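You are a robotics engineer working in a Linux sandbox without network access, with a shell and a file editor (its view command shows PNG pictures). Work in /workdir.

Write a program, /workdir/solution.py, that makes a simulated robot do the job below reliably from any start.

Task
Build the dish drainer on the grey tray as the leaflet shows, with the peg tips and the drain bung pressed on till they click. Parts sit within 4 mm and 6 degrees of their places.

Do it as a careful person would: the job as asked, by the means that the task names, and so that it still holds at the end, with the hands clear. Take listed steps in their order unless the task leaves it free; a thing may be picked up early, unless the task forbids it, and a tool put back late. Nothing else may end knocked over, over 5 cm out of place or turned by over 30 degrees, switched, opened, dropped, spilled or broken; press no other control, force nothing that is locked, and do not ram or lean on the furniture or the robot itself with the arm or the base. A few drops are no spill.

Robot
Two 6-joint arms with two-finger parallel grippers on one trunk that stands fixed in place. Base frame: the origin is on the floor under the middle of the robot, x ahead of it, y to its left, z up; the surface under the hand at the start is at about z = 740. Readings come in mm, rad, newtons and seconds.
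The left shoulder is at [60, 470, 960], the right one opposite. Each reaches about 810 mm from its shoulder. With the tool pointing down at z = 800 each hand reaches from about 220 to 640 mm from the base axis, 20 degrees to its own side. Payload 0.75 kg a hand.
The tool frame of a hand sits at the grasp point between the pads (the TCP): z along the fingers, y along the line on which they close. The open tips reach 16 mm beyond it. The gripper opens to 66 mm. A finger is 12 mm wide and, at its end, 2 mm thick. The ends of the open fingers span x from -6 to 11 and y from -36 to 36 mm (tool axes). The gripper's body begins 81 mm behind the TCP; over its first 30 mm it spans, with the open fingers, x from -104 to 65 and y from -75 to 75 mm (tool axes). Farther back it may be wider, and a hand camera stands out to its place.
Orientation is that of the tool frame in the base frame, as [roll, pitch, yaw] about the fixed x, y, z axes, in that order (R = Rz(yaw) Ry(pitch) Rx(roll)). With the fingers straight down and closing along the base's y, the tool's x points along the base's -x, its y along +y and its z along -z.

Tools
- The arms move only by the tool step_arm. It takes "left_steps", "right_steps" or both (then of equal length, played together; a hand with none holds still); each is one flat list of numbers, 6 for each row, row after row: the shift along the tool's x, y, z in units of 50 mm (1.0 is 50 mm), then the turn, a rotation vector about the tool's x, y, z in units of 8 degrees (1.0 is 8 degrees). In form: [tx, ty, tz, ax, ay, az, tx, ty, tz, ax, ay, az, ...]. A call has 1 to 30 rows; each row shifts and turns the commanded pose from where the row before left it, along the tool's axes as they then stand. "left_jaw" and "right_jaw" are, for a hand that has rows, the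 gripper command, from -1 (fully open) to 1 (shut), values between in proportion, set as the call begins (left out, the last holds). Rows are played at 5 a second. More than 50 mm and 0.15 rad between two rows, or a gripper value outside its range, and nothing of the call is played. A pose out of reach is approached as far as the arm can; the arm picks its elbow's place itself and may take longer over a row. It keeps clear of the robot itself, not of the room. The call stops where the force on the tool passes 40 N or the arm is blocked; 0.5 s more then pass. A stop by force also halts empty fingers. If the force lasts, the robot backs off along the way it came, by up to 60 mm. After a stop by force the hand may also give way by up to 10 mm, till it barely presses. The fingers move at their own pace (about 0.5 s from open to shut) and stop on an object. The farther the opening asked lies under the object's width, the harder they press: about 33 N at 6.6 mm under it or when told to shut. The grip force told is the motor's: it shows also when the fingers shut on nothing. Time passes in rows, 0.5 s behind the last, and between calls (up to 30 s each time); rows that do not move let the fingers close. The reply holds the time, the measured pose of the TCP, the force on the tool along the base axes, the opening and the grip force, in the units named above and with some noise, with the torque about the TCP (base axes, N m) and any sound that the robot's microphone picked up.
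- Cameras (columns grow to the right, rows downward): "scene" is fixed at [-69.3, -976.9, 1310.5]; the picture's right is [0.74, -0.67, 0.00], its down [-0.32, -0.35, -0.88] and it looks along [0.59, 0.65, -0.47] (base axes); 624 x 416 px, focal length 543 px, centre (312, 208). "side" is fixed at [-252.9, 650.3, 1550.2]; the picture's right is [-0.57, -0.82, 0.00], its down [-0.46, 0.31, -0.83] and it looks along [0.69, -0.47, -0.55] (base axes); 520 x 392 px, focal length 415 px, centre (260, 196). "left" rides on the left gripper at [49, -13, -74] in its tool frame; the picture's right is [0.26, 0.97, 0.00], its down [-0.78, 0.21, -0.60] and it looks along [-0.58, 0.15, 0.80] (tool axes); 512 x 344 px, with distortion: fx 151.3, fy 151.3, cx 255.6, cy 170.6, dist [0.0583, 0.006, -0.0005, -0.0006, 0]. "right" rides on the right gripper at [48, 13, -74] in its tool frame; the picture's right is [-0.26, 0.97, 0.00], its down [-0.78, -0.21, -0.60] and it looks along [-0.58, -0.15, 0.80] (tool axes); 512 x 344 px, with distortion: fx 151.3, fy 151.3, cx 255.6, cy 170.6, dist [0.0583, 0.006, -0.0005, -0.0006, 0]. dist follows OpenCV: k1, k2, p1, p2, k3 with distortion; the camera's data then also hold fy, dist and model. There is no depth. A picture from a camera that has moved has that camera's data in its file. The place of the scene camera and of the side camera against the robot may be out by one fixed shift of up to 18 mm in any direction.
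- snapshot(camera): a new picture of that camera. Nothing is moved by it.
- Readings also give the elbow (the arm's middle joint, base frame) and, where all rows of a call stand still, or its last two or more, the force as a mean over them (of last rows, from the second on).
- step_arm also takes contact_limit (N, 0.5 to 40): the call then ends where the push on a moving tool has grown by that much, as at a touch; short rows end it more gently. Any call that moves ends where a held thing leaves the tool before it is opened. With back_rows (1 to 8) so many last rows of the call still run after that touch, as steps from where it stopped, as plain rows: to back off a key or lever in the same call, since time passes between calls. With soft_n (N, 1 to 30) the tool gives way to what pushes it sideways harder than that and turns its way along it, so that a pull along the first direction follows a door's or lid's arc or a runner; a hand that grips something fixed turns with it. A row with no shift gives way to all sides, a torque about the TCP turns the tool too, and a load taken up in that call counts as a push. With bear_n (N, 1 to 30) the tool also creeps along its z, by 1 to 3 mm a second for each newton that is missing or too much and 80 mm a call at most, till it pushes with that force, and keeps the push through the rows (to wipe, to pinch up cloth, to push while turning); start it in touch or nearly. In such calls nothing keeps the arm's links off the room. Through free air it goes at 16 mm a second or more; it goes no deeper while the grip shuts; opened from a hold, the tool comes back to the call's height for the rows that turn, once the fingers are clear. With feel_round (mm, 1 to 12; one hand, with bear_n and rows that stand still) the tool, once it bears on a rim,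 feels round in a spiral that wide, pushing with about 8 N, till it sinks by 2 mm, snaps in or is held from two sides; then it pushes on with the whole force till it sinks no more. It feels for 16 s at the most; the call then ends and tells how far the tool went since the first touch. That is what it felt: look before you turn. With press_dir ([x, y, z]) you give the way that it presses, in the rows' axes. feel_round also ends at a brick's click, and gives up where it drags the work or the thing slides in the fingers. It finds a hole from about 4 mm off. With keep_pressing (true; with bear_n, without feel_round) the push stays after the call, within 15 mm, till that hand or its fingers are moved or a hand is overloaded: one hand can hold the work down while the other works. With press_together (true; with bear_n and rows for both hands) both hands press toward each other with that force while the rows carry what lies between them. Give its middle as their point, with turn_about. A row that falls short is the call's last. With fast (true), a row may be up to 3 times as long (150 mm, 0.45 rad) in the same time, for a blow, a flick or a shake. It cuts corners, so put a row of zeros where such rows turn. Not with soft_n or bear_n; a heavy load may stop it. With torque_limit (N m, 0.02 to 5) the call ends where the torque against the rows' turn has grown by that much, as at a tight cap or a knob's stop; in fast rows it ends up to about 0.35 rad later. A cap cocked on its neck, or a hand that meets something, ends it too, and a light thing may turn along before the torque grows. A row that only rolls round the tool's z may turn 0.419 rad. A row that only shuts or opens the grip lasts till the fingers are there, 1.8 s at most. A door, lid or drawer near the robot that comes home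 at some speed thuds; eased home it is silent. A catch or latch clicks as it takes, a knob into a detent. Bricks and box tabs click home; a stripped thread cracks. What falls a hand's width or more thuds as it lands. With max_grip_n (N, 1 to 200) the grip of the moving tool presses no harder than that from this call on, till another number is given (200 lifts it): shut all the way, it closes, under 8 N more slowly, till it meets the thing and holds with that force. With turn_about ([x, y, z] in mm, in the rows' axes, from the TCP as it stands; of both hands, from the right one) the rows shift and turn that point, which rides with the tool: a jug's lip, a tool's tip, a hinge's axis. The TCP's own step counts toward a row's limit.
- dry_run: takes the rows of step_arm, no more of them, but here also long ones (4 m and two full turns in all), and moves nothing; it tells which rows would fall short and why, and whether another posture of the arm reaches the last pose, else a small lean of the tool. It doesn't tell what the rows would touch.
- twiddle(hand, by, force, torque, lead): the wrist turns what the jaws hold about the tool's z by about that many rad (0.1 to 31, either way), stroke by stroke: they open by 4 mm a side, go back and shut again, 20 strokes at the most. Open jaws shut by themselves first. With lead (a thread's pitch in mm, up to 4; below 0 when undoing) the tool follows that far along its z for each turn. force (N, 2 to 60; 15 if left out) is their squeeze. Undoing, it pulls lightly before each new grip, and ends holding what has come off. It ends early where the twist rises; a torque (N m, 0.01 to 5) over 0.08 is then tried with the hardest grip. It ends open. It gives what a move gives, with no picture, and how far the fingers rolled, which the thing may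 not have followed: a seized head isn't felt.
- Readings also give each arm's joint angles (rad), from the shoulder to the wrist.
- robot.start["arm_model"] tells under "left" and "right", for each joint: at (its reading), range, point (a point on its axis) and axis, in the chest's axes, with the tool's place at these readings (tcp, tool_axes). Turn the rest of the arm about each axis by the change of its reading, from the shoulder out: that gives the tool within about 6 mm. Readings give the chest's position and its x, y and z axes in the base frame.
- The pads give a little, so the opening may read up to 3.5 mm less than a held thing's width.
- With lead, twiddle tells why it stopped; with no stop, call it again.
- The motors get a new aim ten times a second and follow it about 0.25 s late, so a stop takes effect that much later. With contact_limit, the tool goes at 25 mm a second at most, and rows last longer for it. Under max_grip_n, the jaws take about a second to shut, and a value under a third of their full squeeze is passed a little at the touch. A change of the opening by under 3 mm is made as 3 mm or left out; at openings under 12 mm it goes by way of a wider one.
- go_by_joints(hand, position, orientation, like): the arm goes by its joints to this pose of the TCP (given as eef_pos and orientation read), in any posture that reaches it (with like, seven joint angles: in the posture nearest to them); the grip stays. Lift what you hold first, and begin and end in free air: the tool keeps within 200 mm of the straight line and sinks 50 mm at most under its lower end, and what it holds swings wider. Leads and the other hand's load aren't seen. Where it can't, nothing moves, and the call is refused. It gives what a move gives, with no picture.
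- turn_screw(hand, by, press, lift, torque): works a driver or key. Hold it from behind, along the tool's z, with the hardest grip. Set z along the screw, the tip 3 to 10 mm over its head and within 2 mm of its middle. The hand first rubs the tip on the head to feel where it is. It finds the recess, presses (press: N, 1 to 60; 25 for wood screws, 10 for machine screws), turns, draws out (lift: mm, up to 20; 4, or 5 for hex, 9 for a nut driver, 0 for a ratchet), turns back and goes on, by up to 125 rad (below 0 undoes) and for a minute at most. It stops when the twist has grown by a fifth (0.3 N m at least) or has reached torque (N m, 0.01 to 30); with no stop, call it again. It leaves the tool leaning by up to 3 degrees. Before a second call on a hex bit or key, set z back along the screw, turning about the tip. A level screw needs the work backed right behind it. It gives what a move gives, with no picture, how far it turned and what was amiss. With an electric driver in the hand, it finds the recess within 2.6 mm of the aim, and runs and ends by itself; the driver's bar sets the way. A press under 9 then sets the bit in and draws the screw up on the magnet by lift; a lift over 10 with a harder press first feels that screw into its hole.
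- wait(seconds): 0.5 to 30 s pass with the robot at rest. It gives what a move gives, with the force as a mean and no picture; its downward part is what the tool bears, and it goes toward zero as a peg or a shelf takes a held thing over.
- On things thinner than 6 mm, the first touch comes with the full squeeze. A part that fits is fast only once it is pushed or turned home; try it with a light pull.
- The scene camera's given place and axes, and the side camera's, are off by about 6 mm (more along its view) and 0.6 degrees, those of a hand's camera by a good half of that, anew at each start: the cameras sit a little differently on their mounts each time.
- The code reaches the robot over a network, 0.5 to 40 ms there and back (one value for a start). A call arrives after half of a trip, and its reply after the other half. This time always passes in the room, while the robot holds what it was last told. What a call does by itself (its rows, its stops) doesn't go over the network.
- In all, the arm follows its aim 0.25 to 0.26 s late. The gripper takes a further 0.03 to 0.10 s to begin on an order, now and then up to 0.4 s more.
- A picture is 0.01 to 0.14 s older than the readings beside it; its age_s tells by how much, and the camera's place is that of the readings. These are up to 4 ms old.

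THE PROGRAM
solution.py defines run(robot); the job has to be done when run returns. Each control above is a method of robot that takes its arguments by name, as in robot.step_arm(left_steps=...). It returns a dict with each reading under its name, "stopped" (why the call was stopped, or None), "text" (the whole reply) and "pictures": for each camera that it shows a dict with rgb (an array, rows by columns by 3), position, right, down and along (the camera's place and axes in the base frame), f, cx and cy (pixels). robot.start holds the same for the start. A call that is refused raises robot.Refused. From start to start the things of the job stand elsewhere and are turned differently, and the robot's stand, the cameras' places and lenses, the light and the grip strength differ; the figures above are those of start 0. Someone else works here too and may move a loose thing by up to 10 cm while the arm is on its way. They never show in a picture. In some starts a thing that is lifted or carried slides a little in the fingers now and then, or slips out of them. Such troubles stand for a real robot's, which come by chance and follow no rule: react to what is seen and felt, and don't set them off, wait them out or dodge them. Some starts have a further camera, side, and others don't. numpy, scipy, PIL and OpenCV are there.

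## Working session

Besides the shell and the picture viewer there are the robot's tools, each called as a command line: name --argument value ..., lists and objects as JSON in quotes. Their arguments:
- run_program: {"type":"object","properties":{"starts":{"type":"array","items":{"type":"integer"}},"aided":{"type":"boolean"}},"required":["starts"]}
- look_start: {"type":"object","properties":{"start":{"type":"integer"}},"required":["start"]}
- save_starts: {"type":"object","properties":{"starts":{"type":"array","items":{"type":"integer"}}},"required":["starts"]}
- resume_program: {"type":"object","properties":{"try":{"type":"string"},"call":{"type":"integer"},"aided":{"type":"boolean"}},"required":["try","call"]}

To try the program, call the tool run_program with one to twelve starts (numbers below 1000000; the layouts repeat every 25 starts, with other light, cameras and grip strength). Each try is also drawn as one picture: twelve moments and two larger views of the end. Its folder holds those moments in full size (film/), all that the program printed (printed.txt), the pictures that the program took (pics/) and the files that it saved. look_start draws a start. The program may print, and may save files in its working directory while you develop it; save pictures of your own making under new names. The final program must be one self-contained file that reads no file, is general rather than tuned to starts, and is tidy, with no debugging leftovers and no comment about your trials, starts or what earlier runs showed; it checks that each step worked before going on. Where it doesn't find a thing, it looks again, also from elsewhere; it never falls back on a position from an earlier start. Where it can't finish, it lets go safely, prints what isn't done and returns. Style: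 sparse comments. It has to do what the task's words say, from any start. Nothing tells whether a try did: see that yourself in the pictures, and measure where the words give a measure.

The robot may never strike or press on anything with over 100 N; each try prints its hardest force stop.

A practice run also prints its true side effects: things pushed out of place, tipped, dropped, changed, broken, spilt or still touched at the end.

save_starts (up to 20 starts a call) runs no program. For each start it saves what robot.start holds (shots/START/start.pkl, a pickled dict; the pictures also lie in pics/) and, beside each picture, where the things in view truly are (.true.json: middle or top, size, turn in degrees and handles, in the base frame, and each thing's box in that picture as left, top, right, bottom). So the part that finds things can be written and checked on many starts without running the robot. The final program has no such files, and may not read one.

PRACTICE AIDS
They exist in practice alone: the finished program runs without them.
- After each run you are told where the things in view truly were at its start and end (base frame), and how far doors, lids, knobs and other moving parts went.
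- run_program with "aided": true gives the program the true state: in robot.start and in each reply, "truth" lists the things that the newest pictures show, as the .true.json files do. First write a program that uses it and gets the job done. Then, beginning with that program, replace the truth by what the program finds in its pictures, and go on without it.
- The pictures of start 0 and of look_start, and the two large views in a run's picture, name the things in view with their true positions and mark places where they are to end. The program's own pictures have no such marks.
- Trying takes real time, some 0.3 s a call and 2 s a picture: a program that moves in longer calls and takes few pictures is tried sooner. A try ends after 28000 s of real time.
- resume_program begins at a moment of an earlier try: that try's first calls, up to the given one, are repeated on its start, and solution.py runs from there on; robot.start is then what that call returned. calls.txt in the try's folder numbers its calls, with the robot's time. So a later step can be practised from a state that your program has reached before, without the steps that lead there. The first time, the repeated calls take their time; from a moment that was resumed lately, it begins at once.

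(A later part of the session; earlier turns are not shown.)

```bash
cd /workdir; cat dev/src/c_vision.py dev/src/d_links.py
```

```text
def outline(marks, eye):
    """Where the marks lie as seen from the eye, their outward directions, their tints and if they face it."""
    points, along, radius = marks[:, :3], marks[:, 3:6], marks[:, 12]
    sight = eye[..., None, :] - points
    first, second = (dot(unit(sight), marks[:, k:k + 3]) > 0.04 for k in (6, 9))
    across = sight - along * dot(sight, along)[..., None]
    lean = np.minimum(radius / np.maximum(norm(across, axis=-1), 1e-6), 1)[..., None]
    points = points + radius[:, None] * (unit(across) * lean + np.cross(along, unit(across)) * np.sqrt(1 - lean ** 2))
    along = np.where((first | (radius > 0))[..., None], along, -along)
    tint = np.where(first & second, marks[:, 14], marks[:, 15]).astype(int)
    return points, along, tint, first | second | ((radius > 0) & (lean[..., 0] < 0.85))


def hidden(eye, points, things):
    """Which points have a solid between them and the eye."""
    far = norm(points - eye, axis=1)
    rays = (points - eye) / far[:, None]
    result = np.zeros(len(points), bool)
    rods = [np.zeros((0, 8))]
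    if not len(points):
        return result
    for thing in things:
        T, grow = thing.T, thing.margin
        for planes in thing.shape.hulls:
            normals = planes[:, :3] @ T[:3, :3].T
            height = normals @ (eye - T[:3, 3]) + planes[:, 3] - grow
            rate = rays @ normals.T + 1e-9
            enter = np.where(rate < 0, -height / rate, 0).max(1)
            result |= (enter < np.where(rate > 0, -height / rate, 1e9).min(1)) & (enter < far - 0.5)
        own = thing.shape.rods
        rods.append(np.c_[carry(T, own[:, :3]), carry(T, own[:, 3:6]), own[:, 6] + grow, np.full(len(own), grow)])
    rods = np.vstack(rods)
    length, axis = norm(rods[:, 3:6] - rods[:, :3], axis=1), unit(rods[:, 3:6] - rods[:, :3])
    height = dot(eye - rods[:, :3], axis)
    aside = eye - rods[:, :3] - axis * height[:, None]
    rate, b = rays @ axis.T + 1e-9, rays @ aside.T
    a = 1 - rate * rate + 1e-9
    root = b * b - a * (dot(aside, aside) - rods[:, 6] ** 2)
    i, j = np.nonzero(root > 0)
    a, b, root = a[i, j], b[i, j], np.sqrt(root[i, j])
    ends = np.array([-rods[j, 7] - height[j], length[j] + rods[j, 7] - height[j]]) / rate[i, j]
    enter, leave = np.maximum((-b - root) / a, ends.min(0)), np.minimum((root - b) / a, ends.max(0))
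    result[i[(enter < leave) & (leave > 0) & (enter < far[i] - 0.5)]] = True
    return result


def edge_strength(change, tint):
    """From 0 to 1: how much a relative change of colour, going outward, is like the expected edge."""
    grey = change.mean(-1)
    size = np.sqrt(grey ** 2 + 2 * ((change - grey[..., None]) ** 2).sum(-1))
    agrees = np.clip(0.5 - dot(change, TINTS[tint]) / (0.25 * size + 0.004), 0.1, 1)
    return size ** 2 / (size ** 2 + 0.035 ** 2) * np.where(tint == ANY, 0.8, agrees)


class View:
    """One picture; its camera is a frame of the map."""

    def __init__(self, picture, camera):
        self.camera, self.rgb = camera, picture['rgb']
        self.focal = np.array([picture['f'], picture.get('fy', picture['f'])])
        self.centre = np.array([picture['cx'], picture['cy']])
        self.lens = np.array(picture.get('dist', np.zeros(5)), float)
        self.image = cv2.GaussianBlur(self.rgb.astype(np.float32), (0, 0), 0.55)
        self.size = np.array(self.rgb.shape[1::-1])
        self.slopes, self.blockers = {}, None

    def frozen(self, fingers):
        """The same picture, with the camera and the fingers fixed where they are now."""
        result = copy.copy(self)
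        result.camera = SimpleNamespace(T=self.camera.T, twists=lambda: 0)
        result.blockers = [SimpleNamespace(T=f.T, shape=f.shape, margin=f.margin) for f in fingers]
        result.clear = np.zeros(self.rgb.shape[:2], np.uint8)
        result.clear[3:-3, 3:-3] = 1
        for finger in fingers:
            for corners in finger.shape.corners:
                points = carry(inv(self.camera.T) @ finger.T, (corners[:, None] + corners).reshape(-1, 3) / 2)
                outline_pixels = cv2.convexHull(self.project(points[points[:, 2] > 5]).clip(-999, 999).astype(np.int32))
                cv2.fillConvexPoly(result.clear, outline_pixels, 0)
        result.clear = cv2.erode(result.clear, np.ones((7, 7), np.uint8))
        return result

    def project(self, points):
        """Pixels of points given in the camera's frame."""
        depth = np.maximum(points[..., 2], 1e-3)
        x, y = np.clip(points[..., 0] / depth, -4, 4), np.clip(points[..., 1] / depth, -4, 4)
        r = x * x + y * y
        k1, k2, p1, p2, _ = self.lens
        gain = 1 + r * (k1 + r * k2) + 2 * p1 * y + 2 * p2 * x
        return np.stack([x * gain + p2 * r, y * gain + p1 * r], -1) * self.focal + self.centre

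    def rays(self, pixels):
        matrix = np.array([[self.focal[0], 0, self.centre[0]], [0, self.focal[1], self.centre[1]], [0, 0, 1]])
        flat = cv2.undistortPoints(np.asarray(pixels, float).reshape(-1, 1, 2), matrix, self.lens)[:, 0]
        return np.c_[flat, np.ones(len(flat))] @ self.camera.T[:3, :3].T

    def trace(self, marks, relative):
        """Marks of a thing at poses relative to the camera: points, pixels, outward normals, weights and tints."""
        eye = -dot(np.swapaxes(relative[..., :3, :3], -1, -2), relative[..., None, :3, 3])
        points, along, tint, facing = outline(marks, eye)
        seen = carry(relative, points)
        pixels = self.project(seen)
        step = (self.project(carry(relative, points + along * 0.1)) - pixels) * 10
        inside = (pixels > 2).all(-1) & (pixels < self.size - 3).all(-1) & (seen[..., 2] > 8)
        weight = np.minimum(norm(step, axis=-1) * marks[:, 13] / 3, 1) * (facing & inside)
        return seen, pixels, unit(step)[..., ::-1] * [-1, 1], weight, tint

    def nearest_edges(self, pixels, normals, tint, spread):
        """For each mark: how far outward the likeliest edge lies, and its strength."""
        reach = np.ceil(2.5 * spread.max()) + 1
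        steps = np.arange(-reach, reach + 0.1, 0.5)
        grid = pixels[:, None] + normals[:, None] * steps[:, None]
        sideways = (normals[:, ::-1] * [-0.9, 0.9])[:, None]
        profile = sum(cv2.remap(self.image, (grid + k * sideways).astype(np.float32), None, cv2.INTER_CUBIC,
                                borderMode=cv2.BORDER_REPLICATE) for k in (-1, 0, 1)) / 3
        change, steps = profile[:, 2:] - profile[:, :-2], steps[1:-1]
        size = norm(change, axis=-1)
        worth = edge_strength(change / (profile[:, 1:-1] + 40), tint[:, None])
        worth[:, 1:-1] *= (size[:, 1:-1] >= size[:, :-2]) & (size[:, 1:-1] > size[:, 2:])
        best = np.argmax((worth * np.exp(-0.5 * (steps / spread[:, None]) ** 2))[:, 1:-1], axis=1) + 1
        rows = np.arange(len(best))
        a, b, c = (size[rows, best + k] for k in (-1, 0, 1))
        return steps[best] + 0.25 * np.clip((a - c) / np.minimum(a - 2 * b + c, -1e-6), -1, 1), worth[rows, best]

    def response(self, pixels, normals, tint, blur):
        """Edge strength right at the pixels, in the picture blurred so far."""
        if blur not in self.slopes:
            soft = cv2.GaussianBlur(np.log(self.image + 40), (0, 0), blur)
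            self.slopes[blur] = [cv2.Sobel(soft, cv2.CV_32F, i, 1 - i, ksize=1) * (0.2 + 0.25 * blur) for i in (1, 0)]
        gx, gy = (cv2.remap(g, pixels.astype(np.float32), None, cv2.INTER_LINEAR) for g in self.slopes[blur])
        nx, ny = normals[..., :1].astype(np.float32), normals[..., 1:].astype(np.float32)
        across, along = gx * nx + gy * ny, gx * ny - gy * nx
        straight = dot(across, across) / (dot(across, across) + 4 * dot(along, along) + 1e-9)
        return edge_strength(across, tint) * straight


class Frame:
    """A pose in a parent frame, with six error states in the map: shifts and turns about a pivot."""
    shape, margin = None, -0.3

    def __init__(self, chart, parent, local, sigma):
        self.chart, self.states = chart, chart.allot(6)
        self.attach(parent, local, sigma)

    def attach(self, parent, local, sigma, pivot=None):
        self.parent, self.local = parent, local
        self.pivot = np.zeros(3) if pivot is None else carry(inv(local), np.asarray(pivot, float))
        self.chart.reset(self.states, sigma)

    @property
    def T(self):
        return self.local if self.parent is None else self.parent.T @ self.local

    def twists(self):
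        """The frame's twist in the world for each state of the map."""
        if self.parent is None:
            result, axes = np.zeros((6, len(self.chart.cov))), np.eye(3)
        else:
            result, axes = self.parent.twists(), self.parent.T[:3, :3].T
        result[:3, self.states[:3]] = axes.T
        result[:, self.states[3:]] = screw(axes, carry(self.T, self.pivot))
        return result

    def correct(self, change):
        self.local = pose(change[:3]) @ spin(change[3:], carry(self.local, self.pivot)) @ self.local

    def loosen(self, sigma):
        self.chart.cov[self.states, self.states] += np.square(sigma)


class Thing(Frame):
    def __init__(self, chart, kind, parent, local, sigma):
        super().__init__(chart, parent, local, sigma)
        self.kind, self.shape = kind, SHAPES[kind]
        self.match = self.shown = 0
        self.lost = False
        chart.things.append(self)


class Chart:
    """The map: frames, their joint covariance, and how a picture corrects them."""

    def __init__(self):
        self.cov, self.owners, self.things = np.zeros((0, 0)), [], []
        self.random = np.random.default_rng(0)

    def allot(self, count):
        first = len(self.cov)
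        self.cov = np.pad(self.cov, (0, count))
        return np.arange(first, first + count)

    def reset(self, states, sigma):
        self.cov[states, :] = self.cov[:, states] = 0
        self.cov[states, states] = np.square(sigma)

    def shift(self, change):
        for owner in self.owners + self.things:
            owner.correct(change[owner.states])

    def save(self):
        return self.cov.copy(), [(owner, dict(vars(owner))) for owner in self.owners + self.things]

    def restore(self, saved):
        self.cov = saved[0].copy()
        for owner, values in saved[1]:
            vars(owner).update(values)

    def register(self, view, things, good=0.6, least=0.45, tries=3):
        """Fits things whose common place in the picture is unsure; keeps the best of some tries, if any will do."""
        before = best = self.save()
        for attempt in range(tries + 1):
            self.restore(before)
            self.fit(view, things, self.search(view, things, 700 * attempt) if attempt else None, (4, 3, 2, 1.5, 1.2, 1, 1))
            if mean_match(things) > least:
                best, least = self.save(), mean_match(things)
            if least > good:
                break
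        self.restore(best)
        return best is not before

    def relative_twists(self, view, thing):
        """How the thing moves in the camera's frame with each state."""
        back = inv(view.camera.T)
        adjoint = np.kron(np.eye(2), back[:3, :3])
        adjoint[:3, 3:] = np.cross(back[:3, 3], back[:3, :3].T).T
        return adjoint @ (thing.twists() - view.camera.twists())

    def visible(self, view, things):
        """For each thing, the marks that should show."""
        camera = view.camera.T
        traces = [view.trace(t.shape.marks, inv(camera) @ t.T) for t in things]
        points = np.vstack([tr[0][tr[3] > 0] for tr in traces])
        owner = np.concatenate([np.full((tr[3] > 0).sum(), t.margin > 0) for t, tr in zip(things, traces)])
        covered = np.zeros(len(points), bool)
        solid = [t for t in self.things if t.margin < 0 and (t in things or not t.lost)]
        covered[~owner] = hidden(camera[:3, 3], carry(camera, points[~owner]), solid + (view.blockers or [t for t in self.things if t.margin > 0]))
        covered[owner] = hidden(camera[:3, 3], carry(camera, points[owner]), solid)
        result, first = {}, 0
        for thing, tr in zip(things, traces):
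            marks = thing.shape.marks[tr[3] > 0]
            result[thing], first = marks[~covered[first:first + len(marks)]], first + len(marks)
        return result

    def search(self, view, things, count=1200):
        """Moves the things together to where their edges agree best, as far as their uncertainty allows."""
        camera = inv(view.camera.T)
        marks = [moved_marks(m, camera @ t.T) for t, m in self.visible(view, things).items()]
        if sum(map(len, marks)) < 12:
            return
        twists = self.relative_twists(view, things[0])
        marks = np.vstack(marks)
        seen, pixels, _, weight, _ = view.trace(marks, np.eye(4))
        if weight.sum() < 3:
            return
        pick = self.random.choice(len(marks), min(160, (weight > 0).sum()), replace=False, p=weight / weight.sum())
        marks, middle = marks[pick], seen[pick].mean(0)
        marks[:, 13] = 100
        twists[:3] += np.cross(twists[3:].T, middle).T
        cov = twists @ self.cov @ twists.T + np.diag([1e-4] * 3 + [1e-9] * 3)
        root = np.linalg.cholesky(cov)

        def place(draws):
            moves = draws @ root.T
            return pose(moves[:, :3] + middle, moves[:, 3:]) @ pose(-middle)

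        draws = self.random.normal(size=(count, 6))
        spread = np.median(norm(view.trace(marks, place(draws[:30]))[1] - pixels[pick], axis=-1))
        for blur in (5, 3.5, 2.4, 1.6, 1.1, 0.8, 0.8):
            if blur > max(0.6 * spread, 1.1):
                continue
            _, at, normals, weight, tint = view.trace(marks, place(draws))
            score = (view.response(at, normals, tint, blur) * (weight > 0)).sum(1) + 0.25 * (weight == 0).sum(1)
            best = draws[np.argsort(0.004 * dot(draws, draws) - score / len(marks))[:count // 40]]
            parents = best[self.random.integers(len(best), size=(2, count // 2))]
            draws = parents[0] + self.random.normal(size=(count // 2, 1)) * 0.25 * (parents[1] - parents[0])
            draws += self.random.normal(size=draws.shape) * self.random.uniform(0.2, 1.5, (len(draws), 1)) * min(blur / spread, 0.6)
            draws[:len(best)] = best
        moved = self.cov @ twists.T @ np.linalg.solve(cov, root @ best[0])
        self.shift(moved)
        return moved

    def fit(self, view, things=None, moved=None, spreads=(2.5, 2, 1.5, 1.2, 1, 1), keep=True):
        """Corrects the map by the picture's edges. Each thing is told how much of it showed and matched."""
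        things = self.things if things is None else things
        size = len(self.cov)
        moved = np.zeros(size) if moved is None else moved
        for turn, spread in enumerate(spreads):
            if turn in (0, len(spreads) - 2):
                for thing in things:
                    thing.match = thing.shown = 0
                shown = {t: m for t, m in self.visible(view, things).items() if len(m) > 5}
                twists = {t: self.relative_twists(view, t) for t in shown}
                if not shown:
                    return
            camera = inv(view.camera.T)
            traces = [view.trace(m, camera @ t.T) for t, m in shown.items()]
            seen, pixels, normals, weight, tint = (np.concatenate(x) for x in zip(*traces))
            gap, strength = view.nearest_edges(pixels, normals, tint, np.full(len(pixels), spread))
            push = np.stack([dot(view.project(seen + e * 0.05) - pixels, normals) / 0.05 for e in np.eye(3)], 1)
            rows = np.hstack([push, np.cross(seen, push)])
            ends = np.cumsum([0] + [len(m) for m in shown.values()])
            change = np.zeros(size)
            for _ in range(2):
                info, pull = np.zeros((size, size)), np.zeros(size)
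                for thing, a, b in zip(shown, ends, ends[1:]):
                    J, A, w = rows[a:b], twists[thing], weight[a:b]
                    miss = gap[a:b] - J @ (A @ change)
                    thing.shown, ways = w.sum(), w[:, None] * shown[thing][:, 3:6] ** 2
                    ways *= (ways.sum(0) + 3) ** -0.5
                    thing.match = (strength[a:b] * np.exp(-(miss / 0.9) ** 2)) @ ways.sum(1) / max(ways.sum(), 1e-6)
                    w = w * strength[a:b] / (1 + (miss / (0.7 * spread)) ** 2) ** 2 / 0.8 ** 2
                    own = (J.T * w) @ J
                    slack = np.hstack([np.eye(6, 3) * 0.15, screw(np.eye(3), seen[a:b].mean(0)) * 0.001])
                    damp = inv(np.eye(6) + own @ slack @ slack.T)
                    info += A.T @ (damp @ own) @ A
                    pull += A.T @ (damp @ (J.T @ (w * gap[a:b])))
                after = np.linalg.solve(np.eye(size) + self.cov @ info, self.cov)
                change = after @ (pull + info @ moved) - moved
            self.shift(change)
            moved = moved + change
        if keep:
            self.cov = (after + after.T) / 2
        return moved


def moved_marks(marks, T):
    result = marks.copy()
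    result[:, :3] = carry(T, marks[:, :3])
    result[:, 3:12] = (marks[:, 3:12].reshape(-1, 3, 3) @ T[:3, :3].T).reshape(-1, 9)
    return result


def mean_match(things):
    return sum(t.match * t.shown for t in things) / (sum(t.shown for t in things) + 3)
JOINTS = [0, 1, 3, 4, 5, 6]


def about(axis, angle):
    """Stacked turns about the y axis (1) or the z axis (2)."""
    T = np.zeros(np.shape(angle) + (4, 4)) + np.eye(4)
    i, j = (axis + 1) % 3, (axis + 2) % 3
    T[..., i, i] = T[..., j, j] = np.cos(angle)
    T[..., j, i] = np.sin(angle)
    T[..., i, j] = -T[..., j, i]
    return T


def read_pose(reply, hand):
    return pose(reply[hand + '_eef_pos'], Rotation.from_euler('xyz', reply[hand + '_orientation']).as_rotvec())


class Links:
    """An arm's geometry. Its joints turn about z, y, y, z, y and z."""

    def __init__(self, start, hand):
        model = start['arm_model'][hand]
        at, axes, limits, points = (np.array(model[key])[JOINTS] for key in ('at', 'axis', 'range', 'point'))
        shoulder, elbow, wrist = points[[1, 2, 4]]
        self.signs = np.sign([axes[0, 2], 1, 1, axes[3] @ (wrist - elbow), 1, axes[5] @ (model['tcp'] - wrist)])
        self.low, self.high = np.sort(limits * self.signs[:, None]).T
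        self.shoulder = shoulder + np.round(start['chest position'], -1)
        self.upper = (elbow - shoulder) @ (about(2, at[0] * self.signs[0]) @ about(1, at[1]))[:3, :3] * [1, 0, 1]
        self.fore, self.palm = norm(wrist - elbow), norm(model['tcp'] - wrist)
        self.steps = pose([self.shoulder, 0 * EZ, self.upper, EZ * self.fore, 0 * EZ, 0 * EZ])

    def chain(self, q):
        """The frames of the six joints and of the tool."""
        frames = [np.eye(4)]
        for i, axis in enumerate((2, 1, 1, 2, 1, 2)):
            frames.append(frames[-1] @ self.steps[i] @ about(axis, q[..., i]))
        return np.stack(frames[1:] + [frames[-1] @ pose(EZ * self.palm)], -3)

    def tool(self, q):
        return self.chain(q)[..., 6, :, :]

    def twists(self, q):
        frames = self.chain(q)
        return screw(frames[range(6), :3, (2, 1, 1, 2, 1, 2)], frames[:6, :3, 3])

    def jacobian(self, q):
        """Speed of the TCP and spin of the tool for each joint."""
        result = self.twists(q)
        result[:3] += np.cross(result[3:].T, self.tool(q)[:3, 3]).T
        return result

    def solve(self, T):
        """Joint angles for tool poses, with the elbow up; the elbow is straight where the arm falls short."""
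        way = T[..., :3, 3] - T[..., :3, 2] * self.palm - self.shoulder
        length, kink = norm(self.upper), np.arctan2(self.upper[0], self.upper[2])
        bend = np.arccos(np.clip((dot(way, way) - length ** 2 - self.fore ** 2) / (2 * length * self.fore), -1, 1))
        waist = np.arctan2(way[..., 1], way[..., 0])
        lift = np.arctan2(norm(way[..., :2], axis=-1), way[..., 2]) - kink
        lift = lift - np.arctan2(self.fore * np.sin(bend), length + self.fore * np.cos(bend))
        R = about(1, -lift - bend - kink) @ about(2, -waist) @ T
        return np.stack([waist, lift, bend + kink, np.arctan2(R[..., 1, 2], R[..., 0, 2]),
                         np.arccos(np.clip(R[..., 2, 2], -1, 1)), np.arctan2(R[..., 2, 1], -R[..., 2, 0])], -1)

    def refine(self, q, T):
        """Coarse joint readings, refined by the finer reading of the pose."""
        weight = np.array([10] * 3 + [1500] * 3)
        rows = np.vstack([self.jacobian(q) * weight[:, None], np.eye(6) * 400])
        return q + np.linalg.lstsq(rows, np.r_[np.r_[offset(self.tool(q), T)] * weight, np.zeros(6)], rcond=None)[0]

    def angles(self, reply, hand):
        return self.refine(np.array(reply[hand + '_joint angles'])[JOINTS] * self.signs, read_pose(reply, hand))

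    def weight_torques(self, q):
        """Roughly what the links' weight does at each joint, in N m."""
        frames = self.chain(q)
        points, axes = frames[:, :3, 3], frames[range(6), :3, (2, 1, 1, 2, 1, 2)]
        middles = np.array([points[1] + points[2], points[2] + points[4], 1.2 * points[4] + 0.8 * points[6]]) / 2
        borne = (np.arange(6)[:, None] < [2, 4, 6]) * [0.8, 1.0, 1.0] * 9.81e-3
        return (borne * np.cross(middles - points[:6, None], axes[:, None])[..., 2]).sum(1)
```

```bash
cd /workdir; cat dev/src/e_find.py dev/src/f_arm.py dev/src/g_solid.py dev/src/h_world.py
```

```text
def lying(kind, turn):
    """The pose in which a thing, turned so, touches a surface at height 0."""
    T = pose(turn=turn)
    marks = moved_marks(SHAPES[kind].marks, T)
    lowest = (marks[:, 2] - marks[:, 12] * np.sqrt(1 - np.minimum(marks[:, 5] ** 2, 1))).min()
    middle = (marks[:, :3].min(0) + marks[:, :3].max(0)) / 2
    return pose((-middle[0], -middle[1], -lowest)) @ T


RESTS = {kind: [(lying(kind, EX * tilt * DEG), span) for tilt, span in ways] for kind, ways in {
    'tray': [(0, FULL)], 'hoop rail': [(0, np.pi), (90, np.pi)], 'peg rail': [(0, np.pi), (90, np.pi)],
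    'hoop': [(90, FULL)], 'peg': [(90, np.pi)], 'tip': [(0, 0), (180, 0), (90, FULL)], 'bung': [(0, 0), (180, 0), (90, FULL)],
    'cup': [(0, 0), (90, FULL)], 'strainer': [(0, 0), (100.5, FULL)]}.items()}
RESTS['bench'] = [(pose(), 30 * DEG)]
CHROMA = (np.eye(3) - 1 / 3) * np.sqrt(2) + 1 / (3 * np.sqrt(3))


def from_above(kind, rest, count):
    """Some of the edges that a thing at rest shows from above: points, outward bearings and tints."""
    marks, eye = SHAPES[kind].marks, np.array([1.0, 2, 1e4])
    points, along, tint, facing = outline(moved_marks(marks, rest), eye)
    shown = facing & (np.abs(along[:, 2]) < 0.5) & ~hidden(eye, points, [SimpleNamespace(T=rest, shape=SHAPES[kind], margin=-0.3)])
    ways = (shown * np.sqrt(marks[:, 13]))[:, None] * along[:, :2] ** 2
    share = np.cumsum(ways @ ways.sum(0) ** -0.5)
    pick = np.searchsorted(share, (np.arange(count) + 0.5) / count * share[-1])
    return points[pick], np.arctan2(-along[pick, 0], along[pick, 1]), np.where('rail' in kind, BRIGHT, tint[pick])


class Mosaic:
    """The edges of some frozen views, laid on level planes, in which things are sought."""

    def __init__(self, views, low, high, cell=2.5):
        self.views, self.cell, self.layers, self.guesses = views, cell, {}, {}
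        self.grid = np.moveaxis(np.mgrid[low[0]:high[0]:cell, low[1]:high[1]:cell], 0, -1).astype(np.float32)

    def layer(self, z):
        """At each cell: the edges' mean doubled direction, their mean change of colour, and if it was seen."""
        if z not in self.layers:
            points = np.dstack([self.grid, np.full(self.grid.shape[:2], z, np.float32)])
            total, weights = np.zeros(points.shape[:2] + (14,), np.float32), np.zeros(points.shape[:2], np.float32)
            for view in self.views:
                seen = carry(inv(view.camera.T).astype(np.float32), points)
                pixels = view.project(seen).astype(np.float32)
                weight = cv2.remap(view.clear, pixels, None, cv2.INTER_NEAREST) * (seen[..., 2] > 20)
                if not weight.any():
                    continue
                weight = weight / (dot(seen, seen) / (view.focal[0] * (view.camera.T[2, 3] - z)) + 1) ** 3
                flat = cv2.remap(np.log(view.image + 40) @ CHROMA.astype(np.float32), pixels, None, cv2.INTER_LINEAR)
                flat = cv2.GaussianBlur(flat, (0, 0), 0.6)
                gx, gy = (cv2.Sobel(flat, cv2.CV_32F, i, 1 - i, scale=1 / 8) for i in (0, 1))
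                xx, yy = dot(gx, gx)[..., None], dot(gy, gy)[..., None]
                faint, bold = (1 / np.sqrt(xx + yy + floor ** 2) for floor in (0.03, 0.2))
                total += np.dstack([(xx - yy) * faint ** 2, 2 * dot(gx, gy)[..., None] * faint ** 2,
                                    gx * faint, gx * bold, gy * faint, gy * bold]) * weight[..., None]
                weights += weight
            self.layers[z] = total / (weights[..., None] + 1e-9), weights > 0
        return self.layers[z]

    def response(self, z, bearing, tint):
        fields, seen = self.layer(z)
        strength = np.maximum(fields[..., :2] @ np.float32([np.cos(2 * bearing), np.sin(2 * bearing)]), 0)
        colour = unit(TINTS[tint] @ CHROMA)
        slope = fields[..., 2:].reshape(seen.shape + (2, 6))[..., :3 + 3 * (tint == RED)][..., -3:]
        agrees = -np.einsum('...ij,ij->...', slope, np.float32(np.outer([np.cos(bearing), np.sin(bearing)], colour)))
        strength = np.maximum(agrees, 0) if tint == RED else strength * (0.8 if tint == ANY else np.clip(0.55 + 1.5 * agrees, 0.1, 1))
        return np.where(seen, strength, np.float32(0.12))

    def seek(self, kind, rest, span, floor, count, allowed=1):
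        """The likeliest poses of a thing that lies so on a surface at that height, with their scores."""
        points, bearings, tints = from_above(kind, rest, 120 if kind in ('tray', 'bench') else 56)
        radius = norm(points[:, :2], axis=1).max()
        pad, (rows, columns) = int(radius / self.cell) + 2, self.grid.shape[:2]
        heights = np.round((points[:, 2] + floor) / 4) * 4
        best, best_yaw, maps = np.zeros((rows, columns), np.float32), np.zeros((rows, columns), np.float32), {}
        for yaw in np.linspace(-span / 2, span / 2, int(span * radius / self.cell / 1.3) + 1, endpoint=False):
            cells = np.round(carry(pose(turn=EZ * yaw), points)[:, :2] / self.cell).astype(int) + pad
            total = np.zeros((rows, columns), np.float32)
            for (i, j), z, sector, tint in zip(cells, heights, np.round((bearings + yaw) / FULL * 24) % 24, tints):
                if (z, sector, tint) not in maps:
                    maps[z, sector, tint] = np.pad(self.response(z, sector * FULL / 24, tint), pad, constant_values=0.12)
                total += maps[z, sector, tint][i:i + rows, j:j + columns]
            best_yaw[total > best] = yaw
            np.maximum(best, total, out=best)
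        best *= allowed / np.float32(len(points))
        found = []
        for _ in range(count):
            i, j = np.unravel_index(best.argmax(), best.shape)
            found.append((best[i, j], pose((*self.grid[i, j], floor), EZ * best_yaw[i, j]) @ rest))
            near = (self.grid - self.grid[i, j]) @ about(2, best_yaw[i, j])[:2, :2]
            best[(np.abs(near) < np.maximum(np.abs(points[:, :2]).max(0) * 0.6, 12)).all(-1)] = 0
        return found
OFFSETS = np.array([15, 10, 10, 45, 25, 50]) * 1e-3
WANDER = 1.2e-3
SAG = np.array([0, 2.72, 1.45, 12, 10, 0]) * 1e-3
FRICTION, LOAD_FRICTION = np.array([2.7, 6.8, 8.8, 3.4, 5, 2.8]) * 1e-3, np.array([0, 1.58, 0, 0, 0, 0]) * 1e-3
GIVE = np.array([6, 4, 4.4, 40, 25, 60]) * 1e-3
OPEN = 66.0


def camera_pose(picture):
    return from_axes(picture['position'], picture['right'], picture['down'], picture['along'])


def eased(length, step):
    """Shares of a way for rows that start and end gently."""
    count = int(length / step) + 1 + (length > 0.5 * step) + (length > 2 * step)
    speed = np.minimum(np.minimum(np.arange(count), np.arange(count)[::-1]) + 1, 3)
    return np.cumsum(speed) / speed.sum()


class Arm:
    """An arm as a frame of the map, which holds what has to be added to the joint readings."""

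    def __init__(self, world, hand):
        start = world.robot.start
        self.world, self.hand, self.links = world, hand, Links(start, hand)
        self.states, self.errors = world.allot(12), np.zeros(12)
        world.reset(self.states, np.r_[OFFSETS, [WANDER] * 6])
        self.aim = self.reading = self.links.angles(start, hand)
        self.held, self.grip, self.turning, self.trim = None, None, np.zeros(6), np.zeros(6)
        self.mount = inv(read_pose(start, hand)) @ camera_pose(world.picture(hand))
        self.camera = Frame(world, self, self.mount, [3.5] * 3 + [0.008] * 3)
        self.fingers = [Thing(world, kind, self, pose(), [0.1, 0.2, 0.1] + [0.001] * 3) for kind in ('finger+', 'finger-')]
        self.fingers[0].margin = self.fingers[1].margin = 1.5
        self.width = 0
        world.owners += [self, self.camera]
        self.read(start)

    @property
    def bias(self):
        return self.errors[:6] + self.errors[6:]

    def correct(self, change):
        self.errors = self.errors + change
        self.q = self.reading + self.bias
        self.T = self.links.tool(self.q)
        self.joint_twists = None

    def twists(self):
        if self.joint_twists is None:
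            self.joint_twists = np.tile(self.links.twists(self.q), 2)
        result = np.zeros((6, len(self.world.cov)))
        result[:, self.states] = self.joint_twists
        return result

    def turn_to(self, reading):
        """Takes new joint readings; the part of the errors that goes with the posture fades."""
        kept, cov, states = np.exp(-norm(reading - self.reading) / 0.6), self.world.cov, self.states[6:]
        cov[states, :] *= kept
        cov[:, states] *= kept
        cov[states, states] += WANDER ** 2 * (1 - kept ** 2)
        self.reading = reading
        self.correct(np.r_[np.zeros(6), self.errors[6:] * (kept - 1)])

    def read(self, reply):
        self.turn_to(self.links.angles(reply, self.hand))
        for finger, side in zip(self.fingers, (1, -1)):
            finger.local = pose(EY * side * (reply[self.hand + '_width'] - self.width) / 2) @ finger.local
        self.width = reply[self.hand + '_width']
        self.force = np.array(reply.get(self.hand + '_mean force', reply[self.hand + '_ft_force']))

    def snapshot(self):
        picture = self.world.picture(self.hand)
        self.turn_to(self.links.refine(self.reading, camera_pose(picture) @ inv(self.mount)))
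        view = View(picture, self.camera)
        view.reading = self.reading
        return view

    def aim_for(self, q, turning):
        """The joint command that brings the arm to q against its sag and its friction."""
        load = self.links.weight_torques(q)
        return q - self.bias - SAG * load + (FRICTION + LOAD_FRICTION * np.abs(load)) * np.tanh(turning / 7e-4)

    def push_for(self, force, at):
        """What to add to the joint command for the arm to press with that force at that point."""
        return GIVE * (self.links.twists(self.q).T @ np.r_[force, np.cross(at, force)]) * 1e-3

    def jump(self, aim):
        """Sets the joint command outright, for short moves that have to be exact."""
        T = self.links.tool(aim)
        try:
            reply = self.world.call('go_by_joints', hand=self.hand, position=T[:3, 3].tolist(),
                                    orientation=Rotation.from_matrix(T[:3, :3]).as_euler('xyz').tolist(),
                                    like=np.insert(aim * self.links.signs, 2, 0).tolist())
        except self.world.robot.Refused:
            return self.play(np.linspace(self.aim, aim, 4)[[1, 2, 3, 3]])
        self.aim = aim
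        return reply

    def anchor(self):
        """Makes the command known again, and lets the arm rest where it is."""
        self.jump(self.aim_for(self.q, np.zeros(6)))

    def settle(self, T, back):
        """Comes to a pose from a little way back, so that every joint ends turning one known way, and learns the miss."""
        q = self.links.solve(T)
        ahead = q - self.links.solve(pose(back) @ T)
        self.turning = np.where(ahead < 0, -1.0, 1.0)
        self.jump(self.aim_for(q - self.turning * np.maximum(np.abs(ahead), 0.003), -self.turning))
        self.advance(T)
        self.trim = np.clip(self.trim + q - self.q, -0.015, 0.015)

    def advance(self, T, extra=0):
        """Goes on the way it settled."""
        return self.jump(self.aim_for(self.links.solve(T), self.turning) + self.trim + extra)

    def play(self, aims, opening=None, **options):
        """Sends joint commands as rows; a stop ends it."""
        if opening is not None:
            options[self.hand + '_jaw'] = float(np.clip(1 - 2 * opening / OPEN, -1, 1))
        for first in range(0, len(aims), 30):
            poses = self.links.tool(np.vstack([self.aim, aims[first:first + 30]]))
            steps = inv(poses[:-1]) @ poses[1:]
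            rows = np.hstack([steps[:, :3, 3] / 50, rotvec(steps) / (8 * DEG)]).round(6)
            reply = self.world.call('step_arm', **{self.hand + '_steps': rows.ravel().tolist()}, **options)
            self.aim = aims[first:first + 30][-1]
            if reply['stopped']:
                break
        return reply

    def follow(self, path, opening=None, rest=1, **options):
        """Goes through true joint angles, one row each."""
        aims, last, turning, self.trim = [], self.q, np.zeros(6), np.zeros(6)
        for q in path:
            turning = q - last if (q != last).any() else turning
            aims.append(self.aim_for(q, turning))
            last = q
        return self.play(np.array(aims + aims[-1:] * rest), opening, **options)

    def nearest(self, T):
        """Joint angles for the pose, or for one near it that is within easy reach."""
        way = T[:3, 3] - T[:3, 2] * self.links.palm - self.links.shoulder
        q = self.links.solve(pose(-unit(way) * max(norm(way) - 585, 0)) @ T)
        q[4] = max(q[4], 0.3)
        return q

    def swing(self, start, end, step=34):
        """Joint angles on the straight way between two postures."""
        poses = self.links.tool(start + (end - start) * np.linspace(0, 1, 13)[:, None])
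        steps = inv(poses[:-1]) @ poses[1:]
        length = 12 * max(norm(steps[:, :3, 3], axis=1).max(), 300 * norm(rotvec(steps), axis=1).max())
        return list(start + (end - start) * eased(max(length, 150 * np.abs(end - start).max()), step)[:, None])

    def line(self, start, end, step=20):
        """Joint angles on the straight way between two tool poses."""
        shift, turn = offset(start, end)
        shares = eased(max(norm(shift), 300 * norm(turn)), step)
        return list(self.links.solve(np.array([blend(start, end, share) for share in shares])))
class Solid:
    """Some placed shapes as one body, for telling how far it is from others."""

    def __init__(self, things):
        rods, planes, probes = [np.zeros((0, 7))], [], [np.zeros((0, 4))]
        for thing in things:
            T, shape = thing.T, thing.shape
            rods.append(np.c_[carry(T, shape.rods[:, :3]), carry(T, shape.rods[:, 3:6]), shape.rods[:, 6]])
            planes += [hull @ inv(T) for hull in shape.hulls]
            probes.append(np.c_[carry(T, shape.probes[:, :3]), shape.probes[:, 3]])
        rods, self.probes = np.vstack(rods), np.vstack(probes).astype(np.float32)
        self.centres, self.radii = ((rods[:, :3] + rods[:, 3:6]) / 2).astype(np.float32), rods[:, 6].astype(np.float32)
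        self.halves, self.axes = norm(rods[:, :3] - self.centres, axis=1).astype(np.float32), unit(rods[:, :3] - self.centres).astype(np.float32)
        self.planes = np.vstack(planes + [[0, 0, 0, 999]]).astype(np.float32)
        self.firsts = np.cumsum([0] + [len(hull) for hull in planes])

    def distance(self, points):
        points = points.astype(np.float32)
        result = np.maximum.reduceat(self.planes[:, :3] @ points.T + self.planes[:, 3:], self.firsts).min(0)
        if len(self.radii):
            along = points @ self.axes.T - dot(self.centres, self.axes)
            square = dot(points, points)[:, None] - 2 * points @ self.centres.T + dot(self.centres, self.centres) - along ** 2
            result = np.minimum(result, np.maximum(np.sqrt(np.abs(square)) - self.radii, np.abs(along) - self.halves).min(1))
        return result

    def gap(self, other, T):
        """The distance to another solid that is carried by T."""
        theirs, ours = carry(T, other.probes[:, :3]), self.probes
        ours = ours[((ours[:, :3] > theirs.min(0) - 30) & (ours[:, :3] < theirs.max(0) + 30)).all(1)]
        return min((self.distance(theirs) - other.probes[:, 3]).min(),
                   (other.distance(carry(inv(T), ours[:, :3])) - ours[:, 3]).min(initial=99))
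DOWN = pose(turn=EY * np.pi)
HOOP_SLOTS = [pose((0, y, 4)) for y in range(-85, 86, 34)]
PEG_SLOTS = [pose((-126, y, 4)) for y in (-65, 0, 65)]
LOOSE = {'cup': 1, 'strainer': 1, 'peg rail': 1, 'hoop rail': 2, 'tip': 3, 'bung': 1}
USUAL = {'bench': 0.75, 'tray': 0.62, 'hoop rail': 0.75, 'peg rail': 0.75, 'hoop': 0.52, 'peg': 0.58,
         'tip': 0.66, 'bung': 0.55, 'cup': 0.68, 'strainer': 0.56}
SEARCH_LOW, SEARCH_HIGH = np.array([-360, -860]), np.array([190, 230])


def hand_pose(place, yaw=0, lean=0, toward=0):
    """The tool pointing down, turned by yaw and then leaning its tip toward a bearing; in degrees."""
    axis = np.array([np.sin(toward * DEG), -np.cos(toward * DEG), 0])
    return pose(place, axis * lean * DEG) @ pose(turn=EZ * yaw * DEG) @ DOWN


def middle(thing):
    return carry(thing.T, thing.shape.middle)


def inside(T, points, low, high):
    """How far inside a rectangle of a level frame the points lie."""
    local = (points[..., :2] - T[:2, 3]) @ T[:2, :2]
    return np.minimum(local - low, high - local).min(-1)


class World(Chart):
    """The map of the robot, the bench and the parts."""

    def __init__(self, robot):
        super().__init__()
        self.robot, self.arms, self.handled = robot, [], set()
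        self.left, self.right = self.arms = [Arm(self, hand) for hand in ('left', 'right')]
        self.bench = self.tray = None

    def picture(self, camera):
        return self.robot.snapshot(camera=camera)['pictures'][camera]

    def call(self, tool, **arguments):
        reply = getattr(self.robot, tool)(**arguments)
        for arm in self.arms:
            arm.read(reply)
        return reply

    def parts(self, kind):
        return [thing for thing in self.things if thing.kind == kind]

    def family(self, things):
        """The things and all that rests on them."""
        carried = [t for t in self.things if t.parent in things]
        return list(things) + self.family(carried) if carried else list(things)

    def on_mat(self, points):
        return inside(self.bench.T, points, (D.mat_x0, D.mat_y0), (D.mat_x1, D.mat_y1))

    def find_bench(self):
        picture = self.picture('scene')
        view = View(picture, SimpleNamespace(T=camera_pose(picture))).frozen([])
        T = Mosaic([view], (100, -950), (850, 550), 5).seek('bench', *RESTS['bench'][0], MAT_Z, 1)[0][1]
        self.bench = Thing(self, 'bench', None, T, [15, 15, 1, 0.0005, 0.0005, 0.015])

    def calibrate(self, arm, views, things):
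        """Learns an arm's errors from pictures it has taken, and returns those that agree with the map, frozen."""
        now, agreed = arm.reading, []
        for view in views:
            arm.turn_to(view.reading)
            if self.register(view, things):
                agreed.append(view)
        frozen = []
        for view in agreed:
            arm.turn_to(view.reading)
            self.fit(view, things, spreads=(1.5, 1, 1), keep=False)
            frozen.append(view.frozen(arm.fingers))
        arm.turn_to(now)
        return frozen

    def find_mount(self, arm, views):
        """Places the hand camera by the fingers, which stay sharp in the mean of its pictures."""
        view = copy.copy(views[0])
        view.image, view.slopes = np.mean([v.image for v in views], 0), {}
        return self.register(view, arm.fingers, good=0.8, tries=4)

    def judge(self, thing, views, T, tilted):
        """Fits a thing near a guessed pose to the views that show most of it, and tells how well it matches."""
        sigma = [4, 4, 5, 0.2, 0.2, 0.05] if tilted else [2.5, 2.5, 0.7, 0.004, 0.004, 0.03]
        thing.attach(None, T, sigma, carry(T, from_above(thing.kind, pose(turn=rotvec(T)), 20)[0].mean(0) @ T[:3, :3]))
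        shown = []
        for view in views:
            _, pixels, _, weight, _ = view.trace(thing.shape.marks[::2], inv(view.camera.T) @ T)
            shown.append(weight[weight > 0] @ view.clear[tuple(pixels[weight > 0].astype(int).T[::-1])])
        results = []
        for view in [views[i] for i in np.argsort(shown)[::-1][:4] if shown[i] > 2]:
            moved = self.search(view, [thing], 900) if tilted and not results else None
            self.fit(view, [thing], moved, (3, 2, 1.5, 1))
            results.append(SimpleNamespace(match=thing.match, shown=thing.shown))
        return mean_match(results)

    def guesses(self, kind, mosaic):
        """Poses in which the mosaic may show a thing of that kind, the likeliest first, with a doubt for each."""
        if kind not in mosaic.guesses:
            mosaic.guesses[kind] = [
                [(score, 0.07 * (number > 0) + 0.03 * (height > 0), self.top_outward(kind, T))
                 for score, T in mosaic.seek(kind, rest, span, self.bench.T[2, 3] + height, 10, allowed) if score > 0]
                for number, (rest, span) in enumerate(RESTS[kind]) for height, allowed in self.floors(kind, mosaic.grid)]
        others = Solid([t for t in self.things if t.margin < 0 and t is not self.bench and not t.lost])
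        spine = SHAPES[kind].middle + np.linspace(-70, 70, 5)[:, None] * EX * ('rail' in kind) + EZ * 86 * (kind == 'hoop') / 2
        ranked = []
        for peaks in mosaic.guesses[kind]:
            free = [peak for peak in peaks if others.distance(carry(peak[2], spine)).min() > 2]
            ranked += [(0.03 * rank + doubt * (1 + ('rail' in kind)) - score, doubt, T) for rank, (score, doubt, T) in enumerate(free)]
        return [entry[1:] for entry in sorted(ranked, key=lambda entry: entry[0])]

    def floors(self, kind, grid):
        """The heights at which things can lie, and where."""
        floors = [(0, self.on_mat(grid) > -15), (TABLE_Z - MAT_Z, self.on_mat(grid) < 15)]
        if kind in self.handled:
            on_tray = inside(self.tray.T, grid, (-160, -110), (160, 110)) > 0
            floors += [(5, on_tray), (22, inside(self.bench.T, grid, (D.ho_x0, -D.ho_y), (D.ho_x1, D.ho_y)) > 0), (27, on_tray)]
        return [(height, allowed) for height, allowed in floors if allowed.any()]

    def top_outward(self, kind, T):
        """A rail on its side is taken to have rolled off the mat."""
        flipped = 'rail' in kind and np.diff(self.on_mat(carry(T, np.outer([-20, 40], EZ))))[0] > 1
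        return T @ spin(EX * np.pi, SHAPES[kind].middle) if flipped and T[2, 2] < 0.5 else T

    def find(self, thing, mosaic):
        """Seeks a lost thing in all the ways it can lie, and leaves it where it matches best; returns how well."""
        guesses = self.guesses(thing.kind, mosaic)[:10]
        best, ranks = (0, self.save()), []
        for tilted in (False, True):
            for i in np.argsort(ranks)[:5] if tilted else range(len(guesses)):
                if best[0] < 0.9 * USUAL[thing.kind] or i < 3 and not tilted:
                    doubt, T = guesses[i]
                    match = self.judge(thing, mosaic.views, T, tilted) - 0.05 * tilted - doubt
                    ranks.append(0.03 * i - match)
                    best = (match, self.save()) if match > best[0] else best
        self.restore(best[1])
        thing.loosen([1, 1, 0, 0, 0, 0.01])
        return best[0] / USUAL[thing.kind]
```

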